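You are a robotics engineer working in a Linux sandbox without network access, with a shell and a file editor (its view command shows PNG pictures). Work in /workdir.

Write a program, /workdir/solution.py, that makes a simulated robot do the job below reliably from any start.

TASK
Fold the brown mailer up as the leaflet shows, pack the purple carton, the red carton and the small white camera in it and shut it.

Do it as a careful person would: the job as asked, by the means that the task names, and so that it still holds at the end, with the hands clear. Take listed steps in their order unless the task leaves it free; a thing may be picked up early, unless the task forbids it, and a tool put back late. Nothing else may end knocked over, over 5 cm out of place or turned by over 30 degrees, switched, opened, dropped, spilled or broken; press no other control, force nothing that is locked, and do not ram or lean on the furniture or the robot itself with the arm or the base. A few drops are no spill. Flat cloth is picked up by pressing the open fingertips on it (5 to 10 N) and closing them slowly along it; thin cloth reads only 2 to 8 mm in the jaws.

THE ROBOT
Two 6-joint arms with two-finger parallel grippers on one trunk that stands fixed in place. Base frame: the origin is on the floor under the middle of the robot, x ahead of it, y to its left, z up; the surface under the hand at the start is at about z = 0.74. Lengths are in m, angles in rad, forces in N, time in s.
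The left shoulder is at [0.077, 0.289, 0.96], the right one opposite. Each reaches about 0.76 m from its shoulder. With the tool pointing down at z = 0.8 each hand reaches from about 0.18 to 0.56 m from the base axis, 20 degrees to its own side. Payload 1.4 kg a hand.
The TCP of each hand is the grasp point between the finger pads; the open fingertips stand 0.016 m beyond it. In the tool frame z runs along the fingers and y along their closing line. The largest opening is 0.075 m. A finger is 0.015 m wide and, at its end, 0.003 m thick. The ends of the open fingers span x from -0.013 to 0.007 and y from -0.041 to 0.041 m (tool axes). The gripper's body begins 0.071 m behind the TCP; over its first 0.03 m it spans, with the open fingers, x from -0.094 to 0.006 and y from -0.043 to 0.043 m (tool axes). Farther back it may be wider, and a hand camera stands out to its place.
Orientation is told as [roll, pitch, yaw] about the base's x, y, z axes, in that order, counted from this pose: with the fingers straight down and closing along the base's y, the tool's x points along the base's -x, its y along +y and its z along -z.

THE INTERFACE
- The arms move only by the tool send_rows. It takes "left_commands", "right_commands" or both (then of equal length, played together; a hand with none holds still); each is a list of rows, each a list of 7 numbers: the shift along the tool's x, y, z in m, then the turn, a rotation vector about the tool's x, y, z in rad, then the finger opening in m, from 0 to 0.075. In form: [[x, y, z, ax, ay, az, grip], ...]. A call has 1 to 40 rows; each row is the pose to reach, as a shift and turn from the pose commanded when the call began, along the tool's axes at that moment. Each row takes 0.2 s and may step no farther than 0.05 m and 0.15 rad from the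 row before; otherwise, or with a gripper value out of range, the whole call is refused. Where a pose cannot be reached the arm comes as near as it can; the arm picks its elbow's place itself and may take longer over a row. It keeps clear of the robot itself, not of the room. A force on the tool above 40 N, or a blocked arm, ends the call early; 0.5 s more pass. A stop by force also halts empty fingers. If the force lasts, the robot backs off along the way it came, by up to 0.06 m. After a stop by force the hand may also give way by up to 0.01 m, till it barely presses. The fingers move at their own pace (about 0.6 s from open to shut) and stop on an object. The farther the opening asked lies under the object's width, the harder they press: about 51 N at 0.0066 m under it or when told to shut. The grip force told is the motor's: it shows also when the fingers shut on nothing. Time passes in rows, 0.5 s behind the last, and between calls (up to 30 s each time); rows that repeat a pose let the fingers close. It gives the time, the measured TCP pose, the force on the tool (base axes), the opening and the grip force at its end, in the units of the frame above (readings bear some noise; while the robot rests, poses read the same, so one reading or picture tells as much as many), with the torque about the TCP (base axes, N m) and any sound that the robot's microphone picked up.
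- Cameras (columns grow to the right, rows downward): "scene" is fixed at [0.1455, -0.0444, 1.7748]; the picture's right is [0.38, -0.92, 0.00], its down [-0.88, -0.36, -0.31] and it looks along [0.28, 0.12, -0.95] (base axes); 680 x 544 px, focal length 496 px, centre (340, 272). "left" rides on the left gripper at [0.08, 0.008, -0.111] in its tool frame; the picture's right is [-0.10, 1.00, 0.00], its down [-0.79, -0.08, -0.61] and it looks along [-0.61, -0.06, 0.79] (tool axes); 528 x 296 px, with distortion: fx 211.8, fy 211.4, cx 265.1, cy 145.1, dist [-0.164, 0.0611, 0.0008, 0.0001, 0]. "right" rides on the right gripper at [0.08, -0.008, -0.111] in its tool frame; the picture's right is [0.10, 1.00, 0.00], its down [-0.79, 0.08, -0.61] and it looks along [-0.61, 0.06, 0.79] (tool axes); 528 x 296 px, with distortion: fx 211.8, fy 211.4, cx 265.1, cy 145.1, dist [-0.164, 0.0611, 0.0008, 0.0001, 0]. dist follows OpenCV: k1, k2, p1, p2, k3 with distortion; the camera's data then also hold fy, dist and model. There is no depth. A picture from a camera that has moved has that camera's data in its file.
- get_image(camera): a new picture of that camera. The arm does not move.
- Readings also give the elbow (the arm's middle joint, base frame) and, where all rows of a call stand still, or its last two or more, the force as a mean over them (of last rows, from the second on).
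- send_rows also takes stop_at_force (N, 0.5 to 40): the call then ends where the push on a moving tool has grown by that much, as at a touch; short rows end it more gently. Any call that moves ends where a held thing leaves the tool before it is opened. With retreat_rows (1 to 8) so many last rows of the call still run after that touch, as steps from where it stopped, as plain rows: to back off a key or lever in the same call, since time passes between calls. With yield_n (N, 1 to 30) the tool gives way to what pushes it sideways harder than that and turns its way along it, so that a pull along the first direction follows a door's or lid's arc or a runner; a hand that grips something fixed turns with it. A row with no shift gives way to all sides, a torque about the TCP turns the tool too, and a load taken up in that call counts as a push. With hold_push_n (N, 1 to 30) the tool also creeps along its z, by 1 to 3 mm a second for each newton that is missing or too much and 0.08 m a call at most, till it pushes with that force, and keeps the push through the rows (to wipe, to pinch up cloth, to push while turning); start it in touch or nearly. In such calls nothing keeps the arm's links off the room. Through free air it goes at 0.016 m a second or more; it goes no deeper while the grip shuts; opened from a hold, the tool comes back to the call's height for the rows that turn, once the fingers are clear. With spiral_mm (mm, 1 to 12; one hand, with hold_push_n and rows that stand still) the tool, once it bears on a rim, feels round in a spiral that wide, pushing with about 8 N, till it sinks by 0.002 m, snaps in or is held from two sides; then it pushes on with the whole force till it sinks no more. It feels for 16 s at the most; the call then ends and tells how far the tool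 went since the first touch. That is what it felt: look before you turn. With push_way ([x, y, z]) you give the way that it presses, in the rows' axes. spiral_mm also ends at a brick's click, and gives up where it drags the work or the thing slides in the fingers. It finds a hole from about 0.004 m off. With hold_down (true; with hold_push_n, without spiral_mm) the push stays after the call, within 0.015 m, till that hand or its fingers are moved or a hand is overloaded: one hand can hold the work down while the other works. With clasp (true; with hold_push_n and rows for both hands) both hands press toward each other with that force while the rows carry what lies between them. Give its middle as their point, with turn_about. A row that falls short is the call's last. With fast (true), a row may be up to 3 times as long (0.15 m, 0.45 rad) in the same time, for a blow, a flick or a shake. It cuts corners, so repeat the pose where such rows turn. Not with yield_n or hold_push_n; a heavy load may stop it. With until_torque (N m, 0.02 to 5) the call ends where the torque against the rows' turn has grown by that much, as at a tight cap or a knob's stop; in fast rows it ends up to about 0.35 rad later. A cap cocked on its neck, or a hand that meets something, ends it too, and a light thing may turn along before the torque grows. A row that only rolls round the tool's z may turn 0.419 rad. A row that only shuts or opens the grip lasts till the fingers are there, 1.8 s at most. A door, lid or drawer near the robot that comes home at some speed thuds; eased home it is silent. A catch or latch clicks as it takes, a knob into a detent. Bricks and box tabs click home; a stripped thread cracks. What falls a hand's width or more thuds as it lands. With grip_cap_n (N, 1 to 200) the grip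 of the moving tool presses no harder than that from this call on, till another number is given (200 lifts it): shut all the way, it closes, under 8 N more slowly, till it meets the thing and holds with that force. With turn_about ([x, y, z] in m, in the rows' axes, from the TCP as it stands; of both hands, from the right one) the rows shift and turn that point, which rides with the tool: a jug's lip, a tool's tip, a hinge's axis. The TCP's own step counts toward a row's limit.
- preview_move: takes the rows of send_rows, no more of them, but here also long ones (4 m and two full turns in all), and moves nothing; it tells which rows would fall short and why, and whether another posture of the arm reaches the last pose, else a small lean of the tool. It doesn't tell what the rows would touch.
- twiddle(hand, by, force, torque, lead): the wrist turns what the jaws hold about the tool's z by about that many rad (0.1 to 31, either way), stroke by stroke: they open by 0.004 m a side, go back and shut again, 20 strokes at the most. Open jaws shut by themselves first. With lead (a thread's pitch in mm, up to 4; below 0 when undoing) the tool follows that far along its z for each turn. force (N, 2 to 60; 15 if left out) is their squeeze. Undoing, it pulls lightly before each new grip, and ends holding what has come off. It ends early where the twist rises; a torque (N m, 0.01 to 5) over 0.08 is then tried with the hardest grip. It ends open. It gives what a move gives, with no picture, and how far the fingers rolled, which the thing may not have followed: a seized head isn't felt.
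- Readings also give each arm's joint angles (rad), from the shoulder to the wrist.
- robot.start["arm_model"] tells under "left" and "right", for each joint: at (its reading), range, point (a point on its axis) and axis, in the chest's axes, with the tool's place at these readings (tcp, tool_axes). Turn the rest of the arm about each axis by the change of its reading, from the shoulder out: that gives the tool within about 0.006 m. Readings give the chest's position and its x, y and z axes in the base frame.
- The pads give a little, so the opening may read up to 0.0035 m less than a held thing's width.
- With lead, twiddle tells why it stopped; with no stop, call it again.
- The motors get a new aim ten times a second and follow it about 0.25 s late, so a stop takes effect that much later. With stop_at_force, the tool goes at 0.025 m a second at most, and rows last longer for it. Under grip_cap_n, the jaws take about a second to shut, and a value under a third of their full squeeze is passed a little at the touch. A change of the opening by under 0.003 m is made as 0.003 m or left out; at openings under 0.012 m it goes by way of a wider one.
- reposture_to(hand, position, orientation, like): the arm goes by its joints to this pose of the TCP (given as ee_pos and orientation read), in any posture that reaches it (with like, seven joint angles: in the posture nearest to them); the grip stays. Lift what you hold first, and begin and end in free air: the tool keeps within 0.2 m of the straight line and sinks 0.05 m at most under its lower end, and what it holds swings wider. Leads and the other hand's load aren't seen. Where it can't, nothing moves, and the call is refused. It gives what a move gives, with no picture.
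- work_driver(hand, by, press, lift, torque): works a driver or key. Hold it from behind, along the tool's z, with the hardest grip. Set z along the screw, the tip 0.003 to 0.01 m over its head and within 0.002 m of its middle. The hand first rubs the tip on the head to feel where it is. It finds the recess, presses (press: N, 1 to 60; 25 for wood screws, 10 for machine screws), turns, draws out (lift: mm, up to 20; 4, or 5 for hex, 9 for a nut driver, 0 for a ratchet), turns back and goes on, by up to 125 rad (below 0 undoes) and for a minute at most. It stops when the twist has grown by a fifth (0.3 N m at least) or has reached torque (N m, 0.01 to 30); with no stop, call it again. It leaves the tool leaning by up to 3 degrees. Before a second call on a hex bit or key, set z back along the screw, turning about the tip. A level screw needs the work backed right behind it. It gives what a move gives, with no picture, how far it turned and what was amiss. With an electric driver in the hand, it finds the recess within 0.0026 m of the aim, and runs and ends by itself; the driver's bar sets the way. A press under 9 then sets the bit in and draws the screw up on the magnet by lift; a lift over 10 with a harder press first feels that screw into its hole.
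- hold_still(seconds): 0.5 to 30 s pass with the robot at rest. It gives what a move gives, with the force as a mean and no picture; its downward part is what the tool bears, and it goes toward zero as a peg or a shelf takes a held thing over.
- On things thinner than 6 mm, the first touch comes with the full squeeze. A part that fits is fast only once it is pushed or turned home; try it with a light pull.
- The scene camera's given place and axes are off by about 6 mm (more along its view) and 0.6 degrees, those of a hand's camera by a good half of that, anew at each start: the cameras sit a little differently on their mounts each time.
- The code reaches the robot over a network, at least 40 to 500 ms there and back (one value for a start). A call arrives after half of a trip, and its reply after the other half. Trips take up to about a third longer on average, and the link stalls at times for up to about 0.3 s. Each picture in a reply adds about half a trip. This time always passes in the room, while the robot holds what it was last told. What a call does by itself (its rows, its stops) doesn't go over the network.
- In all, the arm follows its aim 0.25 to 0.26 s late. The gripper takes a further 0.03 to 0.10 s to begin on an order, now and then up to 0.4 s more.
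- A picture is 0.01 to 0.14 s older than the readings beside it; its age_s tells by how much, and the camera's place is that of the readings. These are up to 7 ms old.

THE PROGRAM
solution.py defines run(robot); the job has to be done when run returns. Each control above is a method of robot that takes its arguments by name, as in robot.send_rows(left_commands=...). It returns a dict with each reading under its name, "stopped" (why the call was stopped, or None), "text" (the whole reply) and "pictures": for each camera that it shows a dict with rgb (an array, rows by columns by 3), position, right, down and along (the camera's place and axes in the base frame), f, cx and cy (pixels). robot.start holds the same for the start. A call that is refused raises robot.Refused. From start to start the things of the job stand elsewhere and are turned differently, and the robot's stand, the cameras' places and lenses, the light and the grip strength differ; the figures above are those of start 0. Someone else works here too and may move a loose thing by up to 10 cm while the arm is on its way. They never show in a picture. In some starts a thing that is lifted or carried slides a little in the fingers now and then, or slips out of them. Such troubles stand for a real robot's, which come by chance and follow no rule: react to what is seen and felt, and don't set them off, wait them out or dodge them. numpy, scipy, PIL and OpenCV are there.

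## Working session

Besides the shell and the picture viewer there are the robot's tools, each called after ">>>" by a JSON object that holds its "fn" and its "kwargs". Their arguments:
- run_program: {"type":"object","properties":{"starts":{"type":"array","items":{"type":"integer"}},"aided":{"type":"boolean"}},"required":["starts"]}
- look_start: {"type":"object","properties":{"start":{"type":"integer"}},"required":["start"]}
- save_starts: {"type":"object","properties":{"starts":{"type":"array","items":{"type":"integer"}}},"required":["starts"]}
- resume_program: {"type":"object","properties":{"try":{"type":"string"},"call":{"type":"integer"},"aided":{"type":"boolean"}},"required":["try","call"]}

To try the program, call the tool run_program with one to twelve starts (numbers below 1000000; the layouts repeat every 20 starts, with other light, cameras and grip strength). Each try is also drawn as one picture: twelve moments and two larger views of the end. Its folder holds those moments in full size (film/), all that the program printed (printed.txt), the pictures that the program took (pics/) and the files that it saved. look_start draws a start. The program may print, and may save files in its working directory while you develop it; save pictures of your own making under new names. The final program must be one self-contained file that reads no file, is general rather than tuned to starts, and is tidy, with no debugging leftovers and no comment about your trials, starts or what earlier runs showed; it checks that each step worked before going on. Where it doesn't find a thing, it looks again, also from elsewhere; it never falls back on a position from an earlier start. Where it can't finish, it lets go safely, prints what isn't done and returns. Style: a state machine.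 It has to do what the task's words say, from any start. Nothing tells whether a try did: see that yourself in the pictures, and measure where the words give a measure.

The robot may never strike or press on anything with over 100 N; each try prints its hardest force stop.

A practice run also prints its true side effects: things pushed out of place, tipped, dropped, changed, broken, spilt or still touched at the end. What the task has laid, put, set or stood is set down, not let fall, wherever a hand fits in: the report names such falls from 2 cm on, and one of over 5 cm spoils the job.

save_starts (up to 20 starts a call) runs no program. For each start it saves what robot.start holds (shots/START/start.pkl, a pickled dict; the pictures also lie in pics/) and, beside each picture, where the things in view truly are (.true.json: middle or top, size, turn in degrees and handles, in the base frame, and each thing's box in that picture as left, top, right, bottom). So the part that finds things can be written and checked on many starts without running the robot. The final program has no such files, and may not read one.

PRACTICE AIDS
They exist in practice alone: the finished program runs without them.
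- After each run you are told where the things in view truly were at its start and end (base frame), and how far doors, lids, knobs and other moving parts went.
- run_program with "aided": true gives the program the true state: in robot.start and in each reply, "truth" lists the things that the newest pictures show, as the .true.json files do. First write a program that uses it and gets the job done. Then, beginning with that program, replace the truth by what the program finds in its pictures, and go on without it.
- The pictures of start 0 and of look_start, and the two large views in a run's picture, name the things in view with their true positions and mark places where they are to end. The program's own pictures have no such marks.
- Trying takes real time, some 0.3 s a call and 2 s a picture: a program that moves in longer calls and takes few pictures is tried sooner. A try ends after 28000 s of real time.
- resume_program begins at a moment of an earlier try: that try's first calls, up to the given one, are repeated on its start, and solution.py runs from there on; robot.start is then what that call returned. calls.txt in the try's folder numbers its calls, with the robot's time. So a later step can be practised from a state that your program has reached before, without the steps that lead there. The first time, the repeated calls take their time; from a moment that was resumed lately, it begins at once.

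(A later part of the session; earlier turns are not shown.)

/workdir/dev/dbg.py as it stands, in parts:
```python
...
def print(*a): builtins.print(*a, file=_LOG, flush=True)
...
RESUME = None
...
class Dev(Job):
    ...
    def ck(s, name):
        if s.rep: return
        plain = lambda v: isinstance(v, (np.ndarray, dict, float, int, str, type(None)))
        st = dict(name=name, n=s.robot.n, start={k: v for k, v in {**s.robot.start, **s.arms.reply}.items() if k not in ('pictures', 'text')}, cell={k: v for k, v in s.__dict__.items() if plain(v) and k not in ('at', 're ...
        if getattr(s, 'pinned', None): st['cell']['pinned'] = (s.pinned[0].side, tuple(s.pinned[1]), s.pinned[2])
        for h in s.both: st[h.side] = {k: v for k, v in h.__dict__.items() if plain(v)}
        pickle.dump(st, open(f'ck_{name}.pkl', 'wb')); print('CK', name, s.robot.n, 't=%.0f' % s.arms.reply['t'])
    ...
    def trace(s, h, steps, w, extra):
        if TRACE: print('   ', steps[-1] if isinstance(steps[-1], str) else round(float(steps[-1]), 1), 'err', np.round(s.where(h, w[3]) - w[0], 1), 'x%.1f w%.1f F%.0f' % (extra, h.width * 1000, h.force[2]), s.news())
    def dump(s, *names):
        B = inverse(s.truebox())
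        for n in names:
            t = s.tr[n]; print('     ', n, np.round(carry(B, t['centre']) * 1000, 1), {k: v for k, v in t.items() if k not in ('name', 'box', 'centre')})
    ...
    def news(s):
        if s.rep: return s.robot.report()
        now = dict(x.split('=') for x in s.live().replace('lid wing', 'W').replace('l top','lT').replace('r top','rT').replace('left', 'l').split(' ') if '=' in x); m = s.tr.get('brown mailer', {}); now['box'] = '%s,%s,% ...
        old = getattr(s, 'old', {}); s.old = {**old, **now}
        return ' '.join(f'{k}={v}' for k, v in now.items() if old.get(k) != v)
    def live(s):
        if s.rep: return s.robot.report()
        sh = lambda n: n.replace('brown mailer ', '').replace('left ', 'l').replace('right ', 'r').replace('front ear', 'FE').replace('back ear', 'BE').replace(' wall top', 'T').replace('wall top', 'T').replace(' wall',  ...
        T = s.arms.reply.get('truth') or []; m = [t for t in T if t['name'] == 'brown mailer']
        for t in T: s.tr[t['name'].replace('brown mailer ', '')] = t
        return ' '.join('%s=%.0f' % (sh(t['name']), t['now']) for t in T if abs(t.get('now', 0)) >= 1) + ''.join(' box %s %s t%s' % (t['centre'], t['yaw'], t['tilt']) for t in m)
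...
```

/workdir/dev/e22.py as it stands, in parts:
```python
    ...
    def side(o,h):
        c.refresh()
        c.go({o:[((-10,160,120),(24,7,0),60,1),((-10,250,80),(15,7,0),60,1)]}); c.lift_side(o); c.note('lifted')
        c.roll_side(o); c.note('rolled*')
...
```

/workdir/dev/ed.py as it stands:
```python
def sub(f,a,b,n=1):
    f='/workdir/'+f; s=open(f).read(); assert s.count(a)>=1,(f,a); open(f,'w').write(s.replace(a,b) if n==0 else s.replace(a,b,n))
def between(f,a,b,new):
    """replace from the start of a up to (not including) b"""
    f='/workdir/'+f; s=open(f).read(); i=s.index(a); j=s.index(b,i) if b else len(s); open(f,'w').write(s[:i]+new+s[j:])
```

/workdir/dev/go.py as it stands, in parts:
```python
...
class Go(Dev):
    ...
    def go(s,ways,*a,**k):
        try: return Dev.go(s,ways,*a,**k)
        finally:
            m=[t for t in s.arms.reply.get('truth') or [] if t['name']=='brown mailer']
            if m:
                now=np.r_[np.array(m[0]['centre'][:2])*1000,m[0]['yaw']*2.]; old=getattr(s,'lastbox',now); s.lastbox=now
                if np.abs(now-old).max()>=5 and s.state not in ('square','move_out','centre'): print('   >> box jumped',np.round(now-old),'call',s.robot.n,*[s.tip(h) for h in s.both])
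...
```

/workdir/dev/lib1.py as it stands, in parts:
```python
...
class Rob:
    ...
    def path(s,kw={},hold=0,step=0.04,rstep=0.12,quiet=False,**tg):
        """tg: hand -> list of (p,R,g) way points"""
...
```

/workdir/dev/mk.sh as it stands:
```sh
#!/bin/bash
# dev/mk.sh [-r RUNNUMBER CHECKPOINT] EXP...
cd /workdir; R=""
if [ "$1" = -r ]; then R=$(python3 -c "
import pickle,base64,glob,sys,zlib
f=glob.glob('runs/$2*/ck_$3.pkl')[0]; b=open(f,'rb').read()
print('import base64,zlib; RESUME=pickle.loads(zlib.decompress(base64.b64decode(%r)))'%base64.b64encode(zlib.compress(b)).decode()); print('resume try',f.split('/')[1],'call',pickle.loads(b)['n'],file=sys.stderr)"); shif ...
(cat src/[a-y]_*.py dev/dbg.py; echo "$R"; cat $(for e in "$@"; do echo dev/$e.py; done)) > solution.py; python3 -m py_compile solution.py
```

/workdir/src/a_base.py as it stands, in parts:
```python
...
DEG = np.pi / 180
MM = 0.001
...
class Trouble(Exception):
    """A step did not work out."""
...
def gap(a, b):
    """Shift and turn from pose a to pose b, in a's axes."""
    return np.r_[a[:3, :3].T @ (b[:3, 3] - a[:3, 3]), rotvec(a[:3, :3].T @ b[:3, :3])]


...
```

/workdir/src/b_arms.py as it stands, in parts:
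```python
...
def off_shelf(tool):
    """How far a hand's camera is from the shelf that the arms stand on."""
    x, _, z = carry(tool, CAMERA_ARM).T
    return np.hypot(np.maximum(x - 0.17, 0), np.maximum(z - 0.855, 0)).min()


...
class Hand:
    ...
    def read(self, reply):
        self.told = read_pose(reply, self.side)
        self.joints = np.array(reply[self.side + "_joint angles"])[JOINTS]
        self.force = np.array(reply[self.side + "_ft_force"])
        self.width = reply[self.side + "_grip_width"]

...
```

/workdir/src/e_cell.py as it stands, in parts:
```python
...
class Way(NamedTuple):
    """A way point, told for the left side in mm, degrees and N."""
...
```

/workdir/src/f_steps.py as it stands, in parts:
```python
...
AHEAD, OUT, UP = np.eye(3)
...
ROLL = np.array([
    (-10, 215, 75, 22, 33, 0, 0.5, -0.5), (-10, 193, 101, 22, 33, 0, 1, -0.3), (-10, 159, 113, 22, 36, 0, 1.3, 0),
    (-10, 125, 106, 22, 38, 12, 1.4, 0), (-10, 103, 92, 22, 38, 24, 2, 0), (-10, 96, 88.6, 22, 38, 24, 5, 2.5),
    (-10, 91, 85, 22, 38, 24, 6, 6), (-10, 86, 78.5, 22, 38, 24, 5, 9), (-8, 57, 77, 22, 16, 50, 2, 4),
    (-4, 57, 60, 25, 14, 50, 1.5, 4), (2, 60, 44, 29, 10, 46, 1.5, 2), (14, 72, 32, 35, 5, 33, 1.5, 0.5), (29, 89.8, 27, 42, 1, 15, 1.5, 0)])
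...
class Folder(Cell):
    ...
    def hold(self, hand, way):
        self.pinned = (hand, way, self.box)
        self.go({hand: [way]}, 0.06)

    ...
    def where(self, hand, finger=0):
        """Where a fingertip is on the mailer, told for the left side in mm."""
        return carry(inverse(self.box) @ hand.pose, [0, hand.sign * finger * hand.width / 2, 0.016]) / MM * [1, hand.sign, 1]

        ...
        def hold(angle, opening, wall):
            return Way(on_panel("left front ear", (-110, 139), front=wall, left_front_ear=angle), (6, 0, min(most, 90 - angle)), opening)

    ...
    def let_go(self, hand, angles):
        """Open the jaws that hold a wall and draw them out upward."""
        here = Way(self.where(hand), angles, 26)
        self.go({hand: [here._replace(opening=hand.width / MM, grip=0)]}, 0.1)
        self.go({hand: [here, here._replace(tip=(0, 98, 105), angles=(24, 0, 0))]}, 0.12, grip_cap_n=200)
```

```bash
cd /workdir && cat > dev/e37.py <<'E'
def lock_side(self, hand):
    def pressing(force, opening, lead=0):
        return Way((30, 104.8 - opening / 2, 22), (42, lead, 0), opening, 0, (0, 0, -force), twist=(0, -62 * force, 0))
    def say(tag):
        self.news(); T=self.tr; t,i,o=(T[hand.side+' '+n]['now'] for n in ('wall top','inner wall','outer wall'))
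        print(tag, 'T%.1f S%.1f O%.1f v%.1f' % (t,t+i,o,103.5+71*np.cos(o*DEG)+7*np.cos((o+t)*DEG)+71.5*np.cos((o+t+i)*DEG)), 'w%.1f F%.0f' % (hand.width*1000, hand.force[2]), '%.1f'%self.where(hand)[2])
    clicks=self.arms.clicks; self.ck('rolled')
    self.go({hand: [pressing(0, 15, 1), pressing(24, 15, 1)]}, 0.05, rest=4); say('pressed')
    for lead in np.arange(-2,-14.1,-1):
        self.go({hand: [pressing(24, 12, lead)]}, 0.005); say(lead)
        if self.arms.clicks>clicks: break
    self.go({hand: [pressing(30, 15, 2)]}, 0.02, rest=12); say('home')
    raise StopIteration
Go.lock_side=lock_side
E
dev/mk.sh -r 075_start13 side_over_l go e37
```

```text
resume try 075_start13 call 257
```

>>> {"fn": "resume_program", "kwargs": {"try": "075_start13", "call": 257, "aided": true}}

```text
start 13: the program ran to its end; ended at 472 s after 25 calls; force stops 0; side effects: mailer right front ear is still touched; mailer right back ear is still touched; mailer left side is still touched; mailer left inner is still touched; mailer lid is still touched; mailer right dust is still touched; picture: runs/078_start13/film.png
truly, at the start (base frame, m): brown mailer middle [0.321, 0.004, 0.741], turned -93.0 degrees; purple carton middle [0.47, -0.195, 0.748], turned -90.0 degrees; brown mailer inside top [0.325, 0.004, 0.743], turned -93.0 degrees; red carton middle [0.61, -0.164, 0.748], turned -67.0 degrees; small white camera middle [0.448, 0.221, 0.754], turned -95.0 degrees; brown mailer right wall top middle [0.31, -0.174, 0.741], turned to 0.0 degrees (shut 90.0, open 0.0); brown mailer right inner wall middle [0.308, -0.212, 0.741], turned to 0.0 degrees (shut 90.0, open 0.0); brown mailer right outer wall middle [0.312, -0.135, 0.741], turned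 to 0.0 degrees (shut 90.0, open 0.0); travel bottle middle [0.445, -0.27, 0.782], turned -115.0 degrees; brown mailer right back ear middle [0.409, -0.129, 0.741], turned to 0.0 degrees (shut 90.0, open 0.0); travel bottle middle [0.445, -0.328, 0.782], turned -65.0 degrees; travel bottle middle [0.503, -0.27, 0.782], turned -90.0 degrees; brown mailer right front ear middle [0.218, -0.118, 0.741], turned to -0.0 degrees (shut 90.0, open 0.0); folded red t-shirt middle [0.303, -0.358, 0.771], turned -89.0 degrees; folded yellow t-shirt middle [0.301, -0.355, 0.75], turned -91.0 degrees; brown mailer right lid wing middle [0.506, -0.126, 0.741], turned to 0.0 degrees (shut 90.0, open 0.0)
truly, at the end (base frame, m): brown mailer middle [0.394, 0.024, 0.741], turned -93.0 degrees; purple carton middle [0.48, -0.196, 0.748], turned -93.0 degrees; brown mailer inside top [0.398, 0.024, 0.743], turned -93.0 degrees; red carton middle [0.612, -0.166, 0.748], turned -67.0 degrees; small white camera middle [0.489, 0.226, 0.754], turned -90.0 degrees; brown mailer left outer wall middle [0.4, 0.128, 0.777], turned to 89.6 degrees (shut 90.0, open 0.0); brown mailer left inner wall middle [0.399, 0.118, 0.78], turned to 102.8 degrees (shut 90.0, open 0.0); brown mailer left back ear middle [0.433, 0.122, 0.775], turned to 89.6 degrees (shut 90.0, open 0.0); brown mailer right front ear middle [0.355, -0.073, 0.775], turned to 91.4 degrees (shut 90.0, open 0.0); brown mailer right back ear middle [0.421, -0.076, 0.775], turned to 91.8 degrees (shut 90.0, open 0.0); brown mailer left wall top middle [0.4, 0.125, 0.814], turned to 71.5 degrees (shut 90.0, open 0.0); brown mailer left front ear middle [0.366, 0.126, 0.775], turned to 89.6 degrees (shut 90.0, open 0.0); brown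 mailer right outer wall middle [0.386, -0.114, 0.742], turned to 0.4 degrees (shut 90.0, open 0.0); brown mailer right wall top middle [0.384, -0.153, 0.742], turned to -0.0 degrees (shut 90.0, open 0.0); brown mailer back wall middle [0.455, 0.021, 0.777], turned to 91.2 degrees (shut 90.0, open 0.0); brown mailer front wall middle [0.333, 0.028, 0.777], turned to 91.2 degrees (shut 90.0, open 0.0)
truly, parts that move: brown mailer right wall top turns from 90 (shut) to 0 (open) degrees: 0 at the start, -1.4 to 0.4 on the way, -0 at the end; brown mailer right inner wall turns from 90 (shut) to 0 (open) degrees: 0 at the start, 0 to 33.8 on the way, 12.4 at the end; brown mailer right outer wall turns from 90 (shut) to 0 (open) degrees: 0 at the start, 0 to 0.6 on the way, 0.4 at the end; brown mailer right back ear turns from 90 (shut) to 0 (open) degrees: 0 at the start, 0 to 172 on the way, 91.8 at the end; brown mailer right front ear turns from 90 (shut) to 0 (open) degrees: -0 at the start, -14.2 to 164.9 on the way, 91.4 at the end; brown mailer right lid wing turns from 90 (shut) to 0 (open) degrees: 0 at the start, -0.9 to 0 on the way, -0.9 at the end; brown mailer left outer wall turns from 90 (shut) to 0 (open) degrees: 0 at the start, -0.1 to 90.4 on the way, 89.6 at the end; brown mailer left wall top turns from 90 (shut) to 0 (open) degrees: 0 at the start, -1.4 to 71.5 on the way, 71.5 at the end
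```

```bash
cd /workdir && sed -n '/CK rolled/,$p' runs/078*/out.txt | cut -c1-70 | paste -sd'|'
```

```text
CK rolled 267 t=445|pressed T70.5 S175.4 O89.7 v91.2 w14.1 F27 10.6|-2.0 T70.0 S175.9 O89.8 v91.8 w14.6 F29 11.6|-3.0 T69.9 S176.0 O89.8 v91.9 w14.6 F28 11.7|-4.0 T69.8 S176.1 O89.8 v92.1 w14.6 F29 12.3|-5.0 T69.4 S176.5 O89.9 v92.6 w13.7 F28 11.4|-6.0 T69.4 S177.7 O89.9 v94.1 w12.9 F28 11.8|-7.0 T69.4 S178.4 O89.9 v95.0 w13.4 F29 12.5|-8.0 T69.3 S178.7 O89.9 v95.3 w13.9 F30 11.9|-9.0 T69.4 S180.0 O90.0 v96.9 w13.9 F30 12.0|-10.0 T69.5 S180.1 O90.0 v97.1 w14.8 F31 12.5|-11.0 T69.4 S180.0 O90.0 v96.9 w15.8 F30 12.1|-12.0 T69.3 S180.1 O90.0 v97.1 w16.7 F30 11.9|-13.0 T69.2 S180.1 O90.1 v97.1 w17.2 F31 12.3|-14.0 T69.1 S180.1 O90.1 v97.1 w17.9 F32 11.6|home T71.5 S174.3 O89.6 v89.8 w14.3 F27 13.3
```

```bash
cd /workdir && python3 - <<'E'
s=open('dev/e37.py').read()
a=s.index("    self.go({hand: [pressing(0, 15, 1), pressing(24")
b=s.index("    self.go({hand: [pressing(30, 15, 2)]}")
s=s[:a]+'''    self.go({hand: [pressing(0, 12, 1)]}, 0.05, rest=3); say('start')
    for lead in np.arange(0,-9.1,-1):
        self.go({hand: [pressing(1, 12, lead)]}, 0.02); say(lead)
        self.go({hand: [pressing(24, 12, lead)]}, 0.05, rest=5); say('  p')
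        if self.arms.clicks>clicks: break
        self.go({hand: [pressing(1, 12, lead)]}, 0.05)
'''+s[b:]
open('dev/e37.py','w').write(s)
E
dev/mk.sh -r 078_start13 rolled go e37 2>&1; cat >> dev/e37.py <<'E'
if RESUME and RESUME['name']=='rolled': Go.roll_side=lambda s,h:None
E
dev/mk.sh -r 078_start13 rolled go e37
```

```text
resume try 078_start13 call 267resume try 078_start13 call 267
```

>>> {"fn": "resume_program", "kwargs": {"try": "078_start13", "call": 267, "aided": true}}

```text
start 13: the program ran to its end; ended at 509 s after 32 calls; force stops 0; side effects: mailer right front ear is still touched; mailer right back ear is still touched; mailer left side is still touched; mailer lid is still touched; mailer left roll is still touched; picture: runs/079_start13/film.png
truly, at the start (base frame, m): brown mailer middle [0.321, 0.004, 0.741], turned -93.0 degrees; purple carton middle [0.47, -0.195, 0.748], turned -90.0 degrees; brown mailer inside top [0.325, 0.004, 0.743], turned -93.0 degrees; red carton middle [0.61, -0.164, 0.748], turned -67.0 degrees; small white camera middle [0.448, 0.221, 0.754], turned -95.0 degrees; brown mailer right wall top middle [0.31, -0.174, 0.741], turned to 0.0 degrees (shut 90.0, open 0.0); brown mailer right inner wall middle [0.308, -0.212, 0.741], turned to 0.0 degrees (shut 90.0, open 0.0); brown mailer right outer wall middle [0.312, -0.135, 0.741], turned to 0.0 degrees (shut 90.0, open 0.0); travel bottle middle [0.445, -0.27, 0.782], turned -115.0 degrees; brown mailer right back ear middle [0.409, -0.129, 0.741], turned to 0.0 degrees (shut 90.0, open 0.0); travel bottle middle [0.445, -0.328, 0.782], turned -65.0 degrees; travel bottle middle [0.503, -0.27, 0.782], turned -90.0 degrees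; brown mailer right front ear middle [0.218, -0.118, 0.741], turned to -0.0 degrees (shut 90.0, open 0.0); folded red t-shirt middle [0.303, -0.358, 0.771], turned -89.0 degrees; folded yellow t-shirt middle [0.301, -0.355, 0.75], turned -91.0 degrees; brown mailer right lid wing middle [0.506, -0.126, 0.741], turned to 0.0 degrees (shut 90.0, open 0.0)
truly, at the end (base frame, m): brown mailer middle [0.397, 0.018, 0.741], turned -92.0 degrees; purple carton middle [0.483, -0.197, 0.748], turned -94.0 degrees; brown mailer inside top [0.401, 0.018, 0.743], turned -92.0 degrees; red carton middle [0.612, -0.166, 0.748], turned -67.0 degrees; small white camera middle [0.489, 0.226, 0.754], turned -90.0 degrees; brown mailer left outer wall middle [0.402, 0.121, 0.777], turned to 89.7 degrees (shut 90.0, open 0.0); brown mailer left inner wall middle [0.401, 0.113, 0.78], turned to 106.2 degrees (shut 90.0, open 0.0); brown mailer left back ear middle [0.434, 0.116, 0.775], turned to 89.6 degrees (shut 90.0, open 0.0); brown mailer right front ear middle [0.36, -0.079, 0.775], turned to 92.8 degrees (shut 90.0, open 0.0); brown mailer right back ear middle [0.426, -0.082, 0.775], turned to 92.8 degrees (shut 90.0, open 0.0); brown mailer left wall top middle [0.401, 0.118, 0.814], turned to 70.1 degrees (shut 90.0, open 0.0); brown mailer left front ear middle [0.368, 0.119, 0.775], turned to 89.6 degrees (shut 90.0, open 0.0); brown mailer right outer wall middle [0.391, -0.121, 0.742], turned to 0.4 degrees (shut 90.0, open 0.0); brown mailer right wall top middle [0.39, -0.16, 0.742], turned to -0.0 degrees (shut 90.0, open 0.0); brown mailer back wall middle [0.458, 0.015, 0.777], turned to 91.2 degrees (shut 90.0, open 0.0); brown mailer front wall middle [0.336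, 0.02, 0.777], turned to 91.2 degrees (shut 90.0, open 0.0)
truly, parts that move: brown mailer right wall top turns from 90 (shut) to 0 (open) degrees: 0 at the start, 0 to 0 on the way, -0 at the end; brown mailer right inner wall turns from 90 (shut) to 0 (open) degrees: 0 at the start, 0 to 12.4 on the way, 12.4 at the end; brown mailer right outer wall turns from 90 (shut) to 0 (open) degrees: 0 at the start, 0 to 0.4 on the way, 0.4 at the end; brown mailer right back ear turns from 90 (shut) to 0 (open) degrees: 0 at the start, 0 to 93.9 on the way, 92.8 at the end; brown mailer right front ear turns from 90 (shut) to 0 (open) degrees: -0 at the start, -0 to 93.7 on the way, 92.8 at the end; brown mailer right lid wing turns from 90 (shut) to 0 (open) degrees: 0 at the start, -0.9 to 0 on the way, -0.9 at the end; brown mailer left inner wall turns from 90 (shut) to 0 (open) degrees: 14.3 at the start, 14.3 to 116.4 on the way, 106.2 at the end; brown mailer left wall top turns from 90 (shut) to 0 (open) degrees: 1.3 at the start, 1.3 to 70.1 on the way, 70.1 at the end
```

```bash
cd /workdir && sed -n '/CK rolled/,$p' runs/079*/out.txt | cut -c1-70 | paste -sd'|'
```

```text
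CK rolled 267 t=445|start T62.2 S178.6 O90.3 v95.5 w10.4 F7 21.5|0.0 T62.4 S178.7 O90.3 v95.7 w10.4 F6 20.8|  p T67.0 S179.5 O90.2 v96.4 w10.4 F26 12.0|-1.0 T67.2 S179.1 O90.1 v95.9 w10.2 F4 20.9|  p T68.8 S179.6 O90.0 v96.5 w10.5 F26 12.0|-2.0 T68.6 S179.4 O90.0 v96.2 w10.5 F8 21.0|  p T69.2 S179.6 O90.0 v96.5 w10.6 F26 12.2|-3.0 T68.6 S179.6 O90.0 v96.5 w10.5 F3 21.1|  p T69.0 S179.7 O90.0 v96.6 w10.6 F26 13.2|-4.0 T68.4 S180.0 O90.0 v97.0 w10.8 F6 20.8|  p T68.8 S180.0 O90.0 v97.0 w11.1 F26 13.2|-5.0 T68.4 S180.0 O90.0 v97.0 w11.3 F6 21.2|  p T68.4 S179.9 O90.0 v96.9 w11.3 F26 13.3|-6.0 T68.3 S180.0 O90.0 v97.0 w11.8 F7 21.3|  p T68.3 S179.9 O90.0 v96.9 w12.0 F27 13.5|-7.0 T65.8 S179.9 O90.3 v97.0 w11.1 F11 22.0|  p T65.0 S179.8 O90.4 v96.9 w10.4 F30 13.3|-8.0 T64.9 S179.9 O90.4 v97.0 w10.4 F11 21.1|  p T64.8 S179.8 O90.4 v96.9 w10.2 F28 13.3|-9.0 T64.8 S179.8 O90.4 v96.9 w10.2 F11 22.4|  p T64.9 S179.8 O90.4 v96.9 w10.4 F28 13.7|home T70.1 S176.3 O89.7 v92.3 w14.8 F23 14.9
```

```bash
cd /workdir && python3 - <<'E'
s=open('dev/e37.py').read()
a=s.index("    for lead in np.arange(0,-9.1,-1)")
b=s.index("    self.go({hand: [pressing(30, 15, 2)]}")
s=s[:a]+'''    holder,hold,frame=self.pinned
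    self.go({hand: [pressing(24, 12, -1)]}, 0.05, rest=5); say('p')
    for f in (17,10,5,0):
        self.go({hand: [pressing(24, 12, -1)], holder:[hold._replace(push=(0,0,-f))]}, 0.05, {hand:self.box,holder:frame}, rest=8); say('h%d'%f)
    for f in (30,36):
        self.go({hand: [pressing(f, 12, -1)]}, 0.05, rest=10); say(f); print('gap',gap(hand.goal,hand.command)*[1000,1000,1000,57,57,57], off_shelf(hand.command))
'''+s[b:]
s=s.replace("'%.1f'%self.where(hand)[2])","'%.1f'%self.where(hand)[2], T['front wall']['now'], T['back wall']['now'])")
open('dev/e37.py','w').write(s)
E
dev/mk.sh -r 078_start13 rolled go e37
```

```text
resume try 078_start13 call 267
```

>>> {"fn": "resume_program", "kwargs": {"try": "078_start13", "call": 267, "aided": true}}

```text
start 13: the program ran to its end; ended at 470 s after 9 calls; force stops 0; side effects: mailer right front ear is still touched; mailer right back ear is still touched; mailer left side is still touched; mailer lid is still touched; mailer right dust is still touched; mailer left roll is still touched; picture: runs/080_start13/film.png
truly, at the start (base frame, m): brown mailer middle [0.321, 0.004, 0.741], turned -93.0 degrees; purple carton middle [0.47, -0.195, 0.748], turned -90.0 degrees; brown mailer inside top [0.325, 0.004, 0.743], turned -93.0 degrees; red carton middle [0.61, -0.164, 0.748], turned -67.0 degrees; small white camera middle [0.448, 0.221, 0.754], turned -95.0 degrees; brown mailer right wall top middle [0.31, -0.174, 0.741], turned to 0.0 degrees (shut 90.0, open 0.0); brown mailer right inner wall middle [0.308, -0.212, 0.741], turned to 0.0 degrees (shut 90.0, open 0.0); brown mailer right outer wall middle [0.312, -0.135, 0.741], turned to 0.0 degrees (shut 90.0, open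 0.0); travel bottle middle [0.445, -0.27, 0.782], turned -115.0 degrees; brown mailer right back ear middle [0.409, -0.129, 0.741], turned to 0.0 degrees (shut 90.0, open 0.0); travel bottle middle [0.445, -0.328, 0.782], turned -65.0 degrees; travel bottle middle [0.503, -0.27, 0.782], turned -90.0 degrees; brown mailer right front ear middle [0.218, -0.118, 0.741], turned to -0.0 degrees (shut 90.0, open 0.0); folded red t-shirt middle [0.303, -0.358, 0.771], turned -89.0 degrees; folded yellow t-shirt middle [0.301, -0.355, 0.75], turned -91.0 degrees; brown mailer right lid wing middle [0.506, -0.126, 0.741], turned to 0.0 degrees (shut 90.0, open 0.0)
truly, at the end (base frame, m): brown mailer middle [0.394, 0.024, 0.742], turned -93.0 degrees; purple carton middle [0.48, -0.196, 0.748], turned -93.0 degrees; red carton middle [0.612, -0.166, 0.748], turned -67.0 degrees; small white camera middle [0.489, 0.226, 0.754], turned -90.0 degrees; brown mailer left inner wall middle [0.399, 0.12, 0.777], turned to 86.8 degrees (shut 90.0, open 0.0); brown mailer left outer wall middle [0.4, 0.127, 0.777], turned to 89.5 degrees (shut 90.0, open 0.0); brown mailer right front ear middle [0.355, -0.074, 0.775], turned to 89.9 degrees (shut 90.0, open 0.0); brown mailer right back ear middle [0.421, -0.078, 0.775], turned to 90.3 degrees (shut 90.0, open 0.0); brown mailer left front ear middle [0.367, 0.126, 0.775], turned to 89.6 degrees (shut 90.0, open 0.0); brown mailer left wall top middle [0.4, 0.124, 0.812], turned to 92.7 degrees (shut 90.0, open 0.0); brown mailer right outer wall middle [0.386, -0.115, 0.742], turned to 0.4 degrees (shut 90.0, open 0.0); brown mailer right wall top middle [0.383, -0.154, 0.742], turned to -0.0 degrees (shut 90.0, open 0.0);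 brown mailer back wall middle [0.455, 0.02, 0.777], turned to 91.0 degrees (shut 90.0, open 0.0); brown mailer front wall middle [0.333, 0.027, 0.777], turned to 91.0 degrees (shut 90.0, open 0.0); brown mailer right inner wall middle [0.381, -0.191, 0.75], turned to 12.4 degrees (shut 90.0, open 0.0); brown mailer left lid wing middle [0.466, 0.138, 0.873], turned to -1.4 degrees (shut 90.0, open 0.0)
truly, parts that move: brown mailer right wall top turns from 90 (shut) to 0 (open) degrees: 0 at the start, 0 to 0 on the way, -0 at the end; brown mailer right inner wall turns from 90 (shut) to 0 (open) degrees: 0 at the start, 0 to 12.4 on the way, 12.4 at the end; brown mailer right outer wall turns from 90 (shut) to 0 (open) degrees: 0 at the start, 0 to 0.4 on the way, 0.4 at the end; brown mailer right back ear turns from 90 (shut) to 0 (open) degrees: 0 at the start, 0 to 92.9 on the way, 90.3 at the end; brown mailer right front ear turns from 90 (shut) to 0 (open) degrees: -0 at the start, -0 to 92.6 on the way, 89.9 at the end; brown mailer right lid wing turns from 90 (shut) to 0 (open) degrees: 0 at the start, 0 to 0 on the way, 0 at the end; brown mailer left outer wall turns from 90 (shut) to 0 (open) degrees: 90.2 at the start, 89.5 to 90.3 on the way, 89.5 at the end; brown mailer left inner wall turns from 90 (shut) to 0 (open) degrees: 113.7 at the start, 86.8 to 116.4 on the way, 86.8 at the end
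```

```bash
cd /workdir && sed -n '/CK rolled/,$p' runs/080*/out.txt | cut -c1-100 | paste -sd'|'
```

```text
CK rolled 267 t=445|start T62.2 S178.6 O90.3 v95.5 w10.4 F7 21.5 91.2 91.2|p T67.4 S179.9 O90.1 v96.9 w11.1 F28 12.3 91.2 91.2|h17 T68.8 S180.0 O90.0 v97.0 w11.1 F29 11.7 91.2 91.2|h10 T69.3 S180.0 O90.0 v97.0 w11.1 F29 12.0 91.2 91.2|h5 T69.5 S180.0 O90.0 v96.9 w11.1 F29 11.7 91.2 91.2|h0 T69.6 S180.0 O90.0 v96.9 w11.1 F30 11.4 91.2 91.2|   heard click, click|30 T92.7 S180.2 O90.3 v96.8 w10.4 F28 7.6 91.0 91.0|gap [117.7408  30.7093  -9.476   -3.8143  19.7132   7.9085] 0.006347770806004488|36 T92.8 S180.3 O90.3 v96.9 w10.4 F29 7.9 91.0 91.0|gap [117.3308  30.4067  -9.2037  -3.7618  19.5956   7.8641] 0.006659826021520848|home T92.7 S179.5 O89.5 v95.9 w15.1 F25 11.2 91.0 91.0
```

```bash
cd /workdir && python3 - <<'E'
s=open('dev/e37.py').read()
a=s.index("    self.go({hand: [pressing(0, 12, 1)]}")
b=s.index("    self.go({hand: [pressing(30, 15, 2)]}")
s=s[:a]+'''    holder,hold,frame=self.pinned
    self.go({hand: [pressing(0, 12, 4)], holder:[hold._replace(push=(0,0,0))]}, 0.05, {hand:self.box,holder:frame}, rest=3); say('start')
    for lead in np.arange(4,-5.1,-1.5):
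        self.go({hand: [pressing(1, 12, lead)]}, 0.02); say(lead)
        self.go({hand: [pressing(26, 12, lead)]}, 0.05, rest=8); say('  p')
        if self.arms.clicks>clicks: break
        self.go({hand: [pressing(1, 12, lead)]}, 0.05)
'''+s[b:]
open('dev/e37.py','w').write(s)
E
dev/mk.sh -r 078_start13 rolled go e37
```

```text
resume try 078_start13 call 267
```

>>> {"fn": "resume_program", "kwargs": {"try": "078_start13", "call": 267, "aided": true}}

```text
start 13: the program ran to its end; ended at 500 s after 23 calls; force stops 0; side effects: mailer right front ear is still touched; mailer right back ear is still touched; mailer left side is still touched; mailer lid is still touched; mailer left roll is still touched; picture: runs/081_start13/film.png
truly, at the start (base frame, m): brown mailer middle [0.321, 0.004, 0.741], turned -93.0 degrees; purple carton middle [0.47, -0.195, 0.748], turned -90.0 degrees; brown mailer inside top [0.325, 0.004, 0.743], turned -93.0 degrees; red carton middle [0.61, -0.164, 0.748], turned -67.0 degrees; small white camera middle [0.448, 0.221, 0.754], turned -95.0 degrees; brown mailer right wall top middle [0.31, -0.174, 0.741], turned to 0.0 degrees (shut 90.0, open 0.0); brown mailer right inner wall middle [0.308, -0.212, 0.741], turned to 0.0 degrees (shut 90.0, open 0.0); brown mailer right outer wall middle [0.312, -0.135, 0.741], turned to 0.0 degrees (shut 90.0, open 0.0); travel bottle middle [0.445, -0.27, 0.782], turned -115.0 degrees; brown mailer right back ear middle [0.409, -0.129, 0.741], turned to 0.0 degrees (shut 90.0, open 0.0); travel bottle middle [0.445, -0.328, 0.782], turned -65.0 degrees; travel bottle middle [0.503, -0.27, 0.782], turned -90.0 degrees; brown mailer right front ear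 middle [0.218, -0.118, 0.741], turned to -0.0 degrees (shut 90.0, open 0.0); folded red t-shirt middle [0.303, -0.358, 0.771], turned -89.0 degrees; folded yellow t-shirt middle [0.301, -0.355, 0.75], turned -91.0 degrees; brown mailer right lid wing middle [0.506, -0.126, 0.741], turned to 0.0 degrees (shut 90.0, open 0.0)
truly, at the end (base frame, m): brown mailer middle [0.398, 0.018, 0.742], turned -94.0 degrees; purple carton middle [0.481, -0.196, 0.748], turned -93.0 degrees; red carton middle [0.612, -0.166, 0.748], turned -67.0 degrees; small white camera middle [0.489, 0.226, 0.754], turned -90.0 degrees; brown mailer left outer wall middle [0.405, 0.122, 0.777], turned to 89.7 degrees (shut 90.0, open 0.0); brown mailer left inner wall middle [0.404, 0.113, 0.78], turned to 106.9 degrees (shut 90.0, open 0.0); brown mailer right front ear middle [0.358, -0.079, 0.775], turned to 90.4 degrees (shut 90.0, open 0.0); brown mailer right back ear middle [0.425, -0.083, 0.775], turned to 90.7 degrees (shut 90.0, open 0.0); brown mailer left wall top middle [0.405, 0.118, 0.814], turned to 69.9 degrees (shut 90.0, open 0.0); brown mailer left front ear middle [0.371, 0.12, 0.775], turned to 89.6 degrees (shut 90.0, open 0.0); brown mailer right outer wall middle [0.389, -0.12, 0.742], turned to 0.3 degrees (shut 90.0, open 0.0); brown mailer right wall top middle [0.386, -0.159, 0.742], turned to -0.0 degrees (shut 90.0, open 0.0); brown mailer back wall middle [0.459, 0.014, 0.777], turned to 90.7 degrees (shut 90.0, open 0.0); brown mailer left lid wing middle [0.47, 0.132, 0.873], turned to -1.4 degrees (shut 90.0, open 0.0); brown mailer front wall middle [0.337, 0.022, 0.777], turned to 90.8 degrees (shut 90.0, open 0.0); brown mailer right inner wall middle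 [0.383, -0.196, 0.75], turned to 12.4 degrees (shut 90.0, open 0.0)
truly, parts that move: brown mailer right wall top turns from 90 (shut) to 0 (open) degrees: 0 at the start, 0 to 0 on the way, -0 at the end; brown mailer right inner wall turns from 90 (shut) to 0 (open) degrees: 0 at the start, 0 to 12.4 on the way, 12.4 at the end; brown mailer right outer wall turns from 90 (shut) to 0 (open) degrees: 0 at the start, 0 to 0.4 on the way, 0.3 at the end; brown mailer right back ear turns from 90 (shut) to 0 (open) degrees: 0 at the start, 0 to 92.9 on the way, 90.7 at the end; brown mailer right front ear turns from 90 (shut) to 0 (open) degrees: -0 at the start, -0 to 92.6 on the way, 90.4 at the end; brown mailer right lid wing turns from 90 (shut) to 0 (open) degrees: 0 at the start, 0 to 0 on the way, 0 at the end; brown mailer left outer wall turns from 90 (shut) to 0 (open) degrees: 90.2 at the start, 89.7 to 90.4 on the way, 89.7 at the end; brown mailer left inner wall turns from 90 (shut) to 0 (open) degrees: 113.7 at the start, 106.9 to 115.9 on the way, 106.9 at the end
```

```bash
cd /workdir && sed -n '/CK rolled/,$p' runs/081*/out.txt | cut -c1-100 | paste -sd'|'
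```

```text
CK rolled 267 t=445|start T60.3 S176.2 O90.1 v92.7 w12.5 F6 22.5 91.2 91.2|4.0 T60.4 S176.2 O90.1 v92.7 w12.5 F7 22.3 91.1 91.1|  p T69.5 S176.8 O89.8 v93.0 w12.2 F26 11.6 91.1 91.1|2.5 T69.3 S177.2 O89.8 v93.5 w12.5 F4 21.2 91.1 91.1|  p T69.2 S177.2 O90.1 v93.5 w12.5 F27 10.7 91.1 91.1|1.0 T68.3 S176.9 O89.9 v93.1 w12.5 F6 21.0 91.0 91.0|  p T69.3 S177.0 O90.0 v93.2 w12.5 F26 11.4 91.0 91.0|-0.5 T68.6 S177.0 O90.3 v93.2 w12.6 F5 21.9 91.0 91.0|  p T68.9 S177.1 O90.3 v93.3 w12.6 F26 11.7 91.0 91.0|-2.0 T68.6 S177.3 O90.3 v93.6 w12.5 F4 21.3 91.0 91.0|  p T68.9 S177.4 O90.3 v93.7 w12.7 F26 11.8 91.0 91.0|-3.5 T68.7 S178.0 O90.3 v94.5 w12.5 F3 21.8 91.0 90.9|  p T69.8 S178.5 O89.9 v95.1 w12.5 F26 11.8 90.9 90.9|   >> box jumped [ 1. -5.  0.] call 287 [29.7 93.5 22.5] [  5.2 103.6  15.7]|-5.0 T65.8 S177.9 O90.0 v94.5 w12.5 F5 22.5 90.9 90.8|  p T68.8 S178.5 O90.4 v95.1 w11.3 F27 12.7 90.9 90.8|home T69.9 S176.8 O89.7 v92.9 w15.0 F21 15.6 90.8 90.7
```

```bash
cd /workdir
python3 - <<'E'
import sys; sys.path.insert(0,'dev')
from ed import *
between('src/f_steps.py','    def lock_side(self, hand):','    def let_go(','''    def lock_side(self, hand):
        """Bring a rolled side's tabs over their slots with the jaws, and press them in with the palm.

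        Meanwhile the other hand eases off, or the walls that it draws together would jam the side.
        """
        holder, hold, frame = self.pinned

        def pressing(force, lead=0.0):
            return Way((30, 99.6, 22), (42, lead, 0), 10.5, 0, (0, 0, -force), twist=(0, -62 * force, 0))

        def press(force, lead, rest=0):
            share = max(0, 1 - force / 20)
            eased = hold._replace(push=np.multiply(hold.push, share), twist=np.multiply(hold.twist, share))
            self.go({hand: [pressing(force, lead)], holder: [eased]}, 0.04, {hand: self.box, holder: frame}, rest=rest)

        clicks, lead = self.arms.clicks, 1
        for clear in (10.4, 9.6, 11.2, 8.8, 10.8, 10, 11.8, 8):
            press(0, lead, 2)
            lead = np.clip((clear - hand.width / MM) / 0.45, -8, 4)     # tilting the jaws narrows the gap between them
            press(0, lead)
            self.trace(hand, [lead], pressing(0), 0)
            press(27, lead, 12)
            self.trace(hand, ['pressed'], pressing(0), 0)
            if self.arms.clicks > clicks:
                press(27, 0, 6)
                self.trace(hand, ['home'], pressing(0), 0)
                return pressing(17)._replace(grip=0)
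        raise Trouble(f"the tabs of the {hand.side} side do not click in")

''')
E
echo "STOP='move_out'" > dev/e38.py; dev/mk.sh -r 075_start13 side_over_l go e38
```

```text
resume try 075_start13 call 257
```

>>> {"fn": "resume_program", "kwargs": {"try": "075_start13", "call": 257, "aided": true}}

```text
start 13: the program ran to its end; ended at 516 s after 40 calls; force stops 0; side effects: mailer right front ear is still touched; mailer right back ear is still touched; mailer left side is still touched; mailer left inner is still touched; mailer lid is still touched; mailer left roll is still touched; picture: runs/082_start13/film.png
truly, at the start (base frame, m): brown mailer middle [0.321, 0.004, 0.741], turned -93.0 degrees; purple carton middle [0.47, -0.195, 0.748], turned -90.0 degrees; brown mailer inside top [0.325, 0.004, 0.743], turned -93.0 degrees; red carton middle [0.61, -0.164, 0.748], turned -67.0 degrees; small white camera middle [0.448, 0.221, 0.754], turned -95.0 degrees; brown mailer right wall top middle [0.31, -0.174, 0.741], turned to 0.0 degrees (shut 90.0, open 0.0); brown mailer right inner wall middle [0.308, -0.212, 0.741], turned to 0.0 degrees (shut 90.0, open 0.0); brown mailer right outer wall middle [0.312, -0.135, 0.741], turned to 0.0 degrees (shut 90.0, open 0.0); travel bottle middle [0.445, -0.27, 0.782], turned -115.0 degrees; brown mailer right back ear middle [0.409, -0.129, 0.741], turned to 0.0 degrees (shut 90.0, open 0.0); travel bottle middle [0.445, -0.328, 0.782], turned -65.0 degrees; travel bottle middle [0.503, -0.27, 0.782], turned -90.0 degrees; brown mailer right front ear middle [0.218, -0.118, 0.741], turned to -0.0 degrees (shut 90.0, open 0.0); folded red t-shirt middle [0.303, -0.358,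 0.771], turned -89.0 degrees; folded yellow t-shirt middle [0.301, -0.355, 0.75], turned -91.0 degrees; brown mailer right lid wing middle [0.506, -0.126, 0.741], turned to 0.0 degrees (shut 90.0, open 0.0)
truly, at the end (base frame, m): brown mailer middle [0.395, 0.024, 0.741], turned -93.0 degrees; purple carton middle [0.48, -0.196, 0.748], turned -93.0 degrees; brown mailer inside top [0.399, 0.024, 0.743], turned -93.0 degrees; red carton middle [0.612, -0.166, 0.748], turned -67.0 degrees; small white camera middle [0.489, 0.226, 0.754], turned -90.0 degrees; brown mailer left outer wall middle [0.401, 0.127, 0.777], turned to 90.1 degrees (shut 90.0, open 0.0); brown mailer left inner wall middle [0.401, 0.121, 0.78], turned to 111.6 degrees (shut 90.0, open 0.0); brown mailer left back ear middle [0.434, 0.122, 0.775], turned to 89.6 degrees (shut 90.0, open 0.0); brown mailer right front ear middle [0.357, -0.074, 0.775], turned to 90.9 degrees (shut 90.0, open 0.0); brown mailer right back ear middle [0.423, -0.077, 0.775], turned to 91.2 degrees (shut 90.0, open 0.0); brown mailer left wall top middle [0.401, 0.124, 0.814], turned to 68.4 degrees (shut 90.0, open 0.0); brown mailer right outer wall middle [0.387, -0.115, 0.742], turned to 0.4 degrees (shut 90.0, open 0.0); brown mailer left front ear middle [0.368, 0.126, 0.775], turned to 89.6 degrees (shut 90.0, open 0.0); brown mailer right wall top middle [0.385, -0.154, 0.742], turned to -0.0 degrees (shut 90.0, open 0.0); brown mailer back wall middle [0.456, 0.02, 0.777], turned to 91.2 degrees (shut 90.0, open 0.0); brown mailer left lid wing middle [0.468, 0.138, 0.872], turned to -1.4 degrees (shut 90.0, open 0.0)
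truly, parts that move: brown mailer right wall top turns from 90 (shut) to 0 (open) degrees: 0 at the start, 0 to 0 on the way, -0 at the end; brown mailer right inner wall turns from 90 (shut) to 0 (open) degrees: 0 at the start, 0 to 12.4 on the way, 12.4 at the end; brown mailer right outer wall turns from 90 (shut) to 0 (open) degrees: 0 at the start, 0 to 0.4 on the way, 0.4 at the end; brown mailer right back ear turns from 90 (shut) to 0 (open) degrees: 0 at the start, 0 to 94.1 on the way, 91.2 at the end; brown mailer right front ear turns from 90 (shut) to 0 (open) degrees: -0 at the start, -0 to 93.8 on the way, 90.9 at the end; brown mailer right lid wing turns from 90 (shut) to 0 (open) degrees: 0 at the start, -0.9 to 0 on the way, -0.9 at the end; brown mailer left inner wall turns from 90 (shut) to 0 (open) degrees: 14.3 at the start, 14.3 to 111.7 on the way, 111.6 at the end; brown mailer left wall top turns from 90 (shut) to 0 (open) degrees: 1.3 at the start, 1.3 to 69.8 on the way, 68.4 at the end
TROUBLE side_over the tabs of the left side do not click in
```

```bash
cd /workdir && cat > dev/k.sh <<'E'
#!/bin/bash
# lock phases of a run
cd /workdir; for d in runs/$1*; do echo "$d: $(sed -n '/rolled\*/,/^CK\|TROUBLE/p' $d/out.txt | grep -v 'fit \|sight' | sed -E 's/ +/ /g; s/ err \[[^]]*\] x0.0//; s/ [lr][FB]E=[0-9]*//g; s/ [lr]W=-?[0-9]*//g; s/box=0/b=/; s/; the commanded.*//; s/^ //' | cut -c1-90 | paste -sd'|')"; done
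E
chmod +x dev/k.sh; dev/k.sh 082
```

```text
runs/082_start13: rolled* |-0.4 w10.8 F6 linner=111 lT=67|pressed w10.8 F29 linner=110 lT=69|-3.3 w10.9 F4 linner=111 b=.394,0.024,-93.0|pressed w11.1 F30 linner=110 lT=70|0.2 w10.6 F4 lT=68|** STOP stopped in row 1 (left hand): the held thing left the tool|pressed w10.6 F28 linner=109 lT=69 b=.395,0.024,-93.0|-4.4 w11.1 F2 linner=111|pressed w11.2 F27 linner=110|** STOP stopped in row 2 (left hand): the held thing left the tool|-0.7 w10.6 F2 linner=111 lT=68|pressed w10.6 F28 linner=109 lT=69|-1.8 w10.9 F4 linner=110|pressed w10.9 F27 |2.0 w10.8 F-0 lT=68|pressed w10.6 F23 linner=109 lT=69|-6.4 w12.5 F3 linner=111|pressed w12.5 F28 linner=112 lT=68|TROUBLE side_over the tabs of the left side do not click in 
```

```bash
cd /workdir && cat > dev/e38.py <<'E'
ROLL[-2:]=[(14,70,33,35,5,36,1.5,0.5),(29,72,28,42,1,33,1.5,0)]
def lock_side(self, hand):
    holder, hold, frame = self.pinned
    def pressing(force, opening, lead=0):
        return Way((30, 104.8 - opening / 2, 22), (42, lead, 0), opening, 0, (0, 0, -force), twist=(0, -62 * force, 0))
    def say(tag):
        self.news(); T=self.tr; t,i,o=(T[hand.side+' '+n]['now'] for n in ('wall top','inner wall','outer wall'))
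        print(tag, 'T%.1f v%.1f' % (t,103.5+71*np.cos(o*DEG)+7*np.cos((o+t)*DEG)+71.5*np.cos((o+t+i)*DEG)), 'w%.1f F%.0f' % (hand.width*1000, hand.force[2]), T['front wall']['now'], 'H%.0f z%.1f'%(holder.force[2],self.where(holder)[2]))
    def press(force,opening,lead,up,rest=0,speed=.04):
        h=hold if up is None else hold._replace(push=(0,0,0)).up(up)
        self.go({hand: [pressing(force, opening, lead)], holder: [h]}, speed, {hand: self.box, holder: frame}, rest=rest)
    clicks=self.arms.clicks; self.ck('rolled')
    press(0,33,1,None); say('start')
    press(24,33,1,None); say('p')
    for up in (0,2,4,6): press(24,33,1,up,5); say('up%d'%up)
    press(0,33,1,None); say('eased')
    for w in (24,18,14,10.5):
        press(0,w,0,None,2); say(w)
    if self.arms.clicks==clicks: press(24,10.5,0,4,8); say('p')
    raise StopIteration
Go.lock_side=lock_side
if RESUME and RESUME['name']=='rolled': Go.roll_side=lambda s,h:None
E
dev/mk.sh -r 075_start13 side_over_l go e38
```

```text
resume try 075_start13 call 257
```

>>> {"fn": "resume_program", "kwargs": {"try": "075_start13", "call": 257, "aided": true}}

```text
start 13: the program ran to its end; ended at 472 s after 25 calls; force stops 0; side effects: mailer right front ear is still touched; mailer right back ear is still touched; mailer left side is still touched; mailer left inner is still touched; mailer lid is still touched; mailer left roll is still touched; picture: runs/083_start13/film.png
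truly, at the start (base frame, m): brown mailer middle [0.321, 0.004, 0.741], turned -93.0 degrees; purple carton middle [0.47, -0.195, 0.748], turned -90.0 degrees; brown mailer inside top [0.325, 0.004, 0.743], turned -93.0 degrees; red carton middle [0.61, -0.164, 0.748], turned -67.0 degrees; small white camera middle [0.448, 0.221, 0.754], turned -95.0 degrees; brown mailer right wall top middle [0.31, -0.174, 0.741], turned to 0.0 degrees (shut 90.0, open 0.0); brown mailer right inner wall middle [0.308, -0.212, 0.741], turned to 0.0 degrees (shut 90.0, open 0.0); brown mailer right outer wall middle [0.312, -0.135, 0.741], turned to 0.0 degrees (shut 90.0, open 0.0); travel bottle middle [0.445, -0.27, 0.782], turned -115.0 degrees; brown mailer right back ear middle [0.409, -0.129, 0.741], turned to 0.0 degrees (shut 90.0, open 0.0); travel bottle middle [0.445, -0.328, 0.782], turned -65.0 degrees; travel bottle middle [0.503, -0.27, 0.782], turned -90.0 degrees; brown mailer right front ear middle [0.218, -0.118, 0.741], turned to -0.0 degrees (shut 90.0, open 0.0); folded red t-shirt middle [0.303, -0.358, 0.771], turned -89.0 degrees; folded yellow t-shirt middle [0.301, -0.355, 0.75], turned -91.0 degrees; brown mailer right lid wing middle [0.506, -0.126, 0.741], turned to 0.0 degrees (shut 90.0, open 0.0)
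truly, at the end (base frame, m): brown mailer middle [0.395, 0.024, 0.742], turned -93.0 degrees; purple carton middle [0.48, -0.196, 0.748], turned -93.0 degrees; brown mailer inside top [0.399, 0.024, 0.743], turned -93.0 degrees; red carton middle [0.612, -0.166, 0.748], turned -67.0 degrees; small white camera middle [0.489, 0.226, 0.754], turned -90.0 degrees; brown mailer left back ear middle [0.434, 0.122, 0.775], turned to 89.6 degrees (shut 90.0, open 0.0); brown mailer left outer wall middle [0.401, 0.127, 0.777], turned to 89.9 degrees (shut 90.0, open 0.0); brown mailer left inner wall middle [0.4, 0.12, 0.78], turned to 109.3 degrees (shut 90.0, open 0.0); brown mailer right front ear middle [0.356, -0.073, 0.775], turned to 90.8 degrees (shut 90.0, open 0.0); brown mailer right back ear middle [0.422, -0.077, 0.775], turned to 90.9 degrees (shut 90.0, open 0.0); brown mailer left wall top middle [0.401, 0.124, 0.814], turned to 69.4 degrees (shut 90.0, open 0.0); brown mailer right outer wall middle [0.387, -0.115, 0.742], turned to 0.3 degrees (shut 90.0, open 0.0); brown mailer left front ear middle [0.367, 0.126, 0.775], turned to 89.6 degrees (shut 90.0, open 0.0); brown mailer right wall top middle [0.385, -0.153, 0.742], turned to -0.0 degrees (shut 90.0, open 0.0); brown mailer back wall middle [0.456, 0.021, 0.777], turned to 91.0 degrees (shut 90.0, open 0.0); brown mailer left lid wing middle [0.468, 0.139, 0.872], turned to -1.4 degrees (shut 90.0, open 0.0)
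truly, parts that move: brown mailer right wall top turns from 90 (shut) to 0 (open) degrees: 0 at the start, 0 to 0 on the way, -0 at the end; brown mailer right inner wall turns from 90 (shut) to 0 (open) degrees: 0 at the start, 0 to 12.4 on the way, 12.4 at the end; brown mailer right outer wall turns from 90 (shut) to 0 (open) degrees: 0 at the start, 0 to 0.4 on the way, 0.3 at the end; brown mailer right back ear turns from 90 (shut) to 0 (open) degrees: 0 at the start, 0 to 93.9 on the way, 90.9 at the end; brown mailer right front ear turns from 90 (shut) to 0 (open) degrees: -0 at the start, -0 to 93.7 on the way, 90.8 at the end; brown mailer right lid wing turns from 90 (shut) to 0 (open) degrees: 0 at the start, -0.9 to 0 on the way, -0.9 at the end; brown mailer left inner wall turns from 90 (shut) to 0 (open) degrees: 14.3 at the start, 14.3 to 110 on the way, 109.3 at the end; brown mailer left wall top turns from 90 (shut) to 0 (open) degrees: 1.3 at the start, 1.3 to 91.5 on the way, 69.4 at the end
```

```bash
cd /workdir && sed -n '/CK rolled/,$p' runs/083*/out.txt | cut -c1-100 | paste -sd'|'
```

```text
CK rolled 267 t=444|start T59.9 v71.3 w31.9 F7 91.2 H18 z14.1|p T68.5 v71.7 w31.6 F28 91.2 H17 z13.4|up0 T71.0 v72.0 w31.6 F28 91.1 H3 z15.5|up2 T91.4 v72.7 w31.5 F26 91.0 H0 z15.5|up4 T91.4 v72.8 w31.6 F25 90.9 H-0 z15.6|up6 T91.5 v73.0 w31.6 F26 90.8 H0 z16.8|eased T91.2 v72.6 w31.6 F2 91.1 H25 z13.8|24 T86.3 v78.0 w25.1 F5 91.1 H26 z13.6|   ** STOP stopped in row 3 (left hand): the held thing left the tool; the commanded pose is now the|18 T68.8 v95.5 w18.5 F2 91.1 H22 z13.2|14 T68.8 v95.3 w14.4 F0 91.1 H21 z12.4|10.5 T68.8 v95.3 w10.5 F-1 91.1 H21 z12.4|p T69.4 v95.3 w10.4 F20 91.1 H-1 z14.0
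```

```bash
cd /workdir
python3 - <<'E'
import sys; sys.path.insert(0,'dev')
from ed import *
sub('src/f_steps.py','''            share = max(0, 1 - force / 20)
            eased = hold._replace(push=np.multiply(hold.push, share), twist=np.multiply(hold.twist, share))
            self.go({hand: [pressing(force, lead)], holder: [eased]}, 0.04, {hand: self.box, holder: frame}, rest=rest)
''','''            eased = hold._replace(push=(0, 0, 0), twist=(0, 0, 0))
            holding = [eased, eased.up(3)] if force else [hold]
            self.go({hand: [pressing(force, lead)], holder: holding}, 0.04, {hand: self.box, holder: frame}, rest=rest)
''')
sub('src/f_steps.py','press(27, lead, 12)','press(24, lead, 8)')
sub('src/f_steps.py','press(27, 0, 6)','press(24, 0, 3)')
sub('dev/dbg.py',"    def dump(s, *names):",'''    def tab(s, h):
        s.live(); T=s.tr
        if s.rep or h.side+' wall top' not in T: return ''
        t,i,o=(T[h.side+' '+n]['now'] for n in ('wall top','inner wall','outer wall')); return 'T%.1f v%.1f' % (t,103.5+71*np.cos(o*DEG)+7*np.cos((o+t)*DEG)+71.5*np.cos((o+t+i)*DEG))
    def dump(s, *names):''')
sub('dev/dbg.py',"h.force[2]), s.news())","h.force[2]), s.tab(h) if np.isclose(w[1][0],42) and w[0][2]<23 else s.news())")
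E
echo "STOP='move_out'" > dev/e39.py; dev/mk.sh -r 075_start13 side_over_l go e39
```

```text
resume try 075_start13 call 257
```

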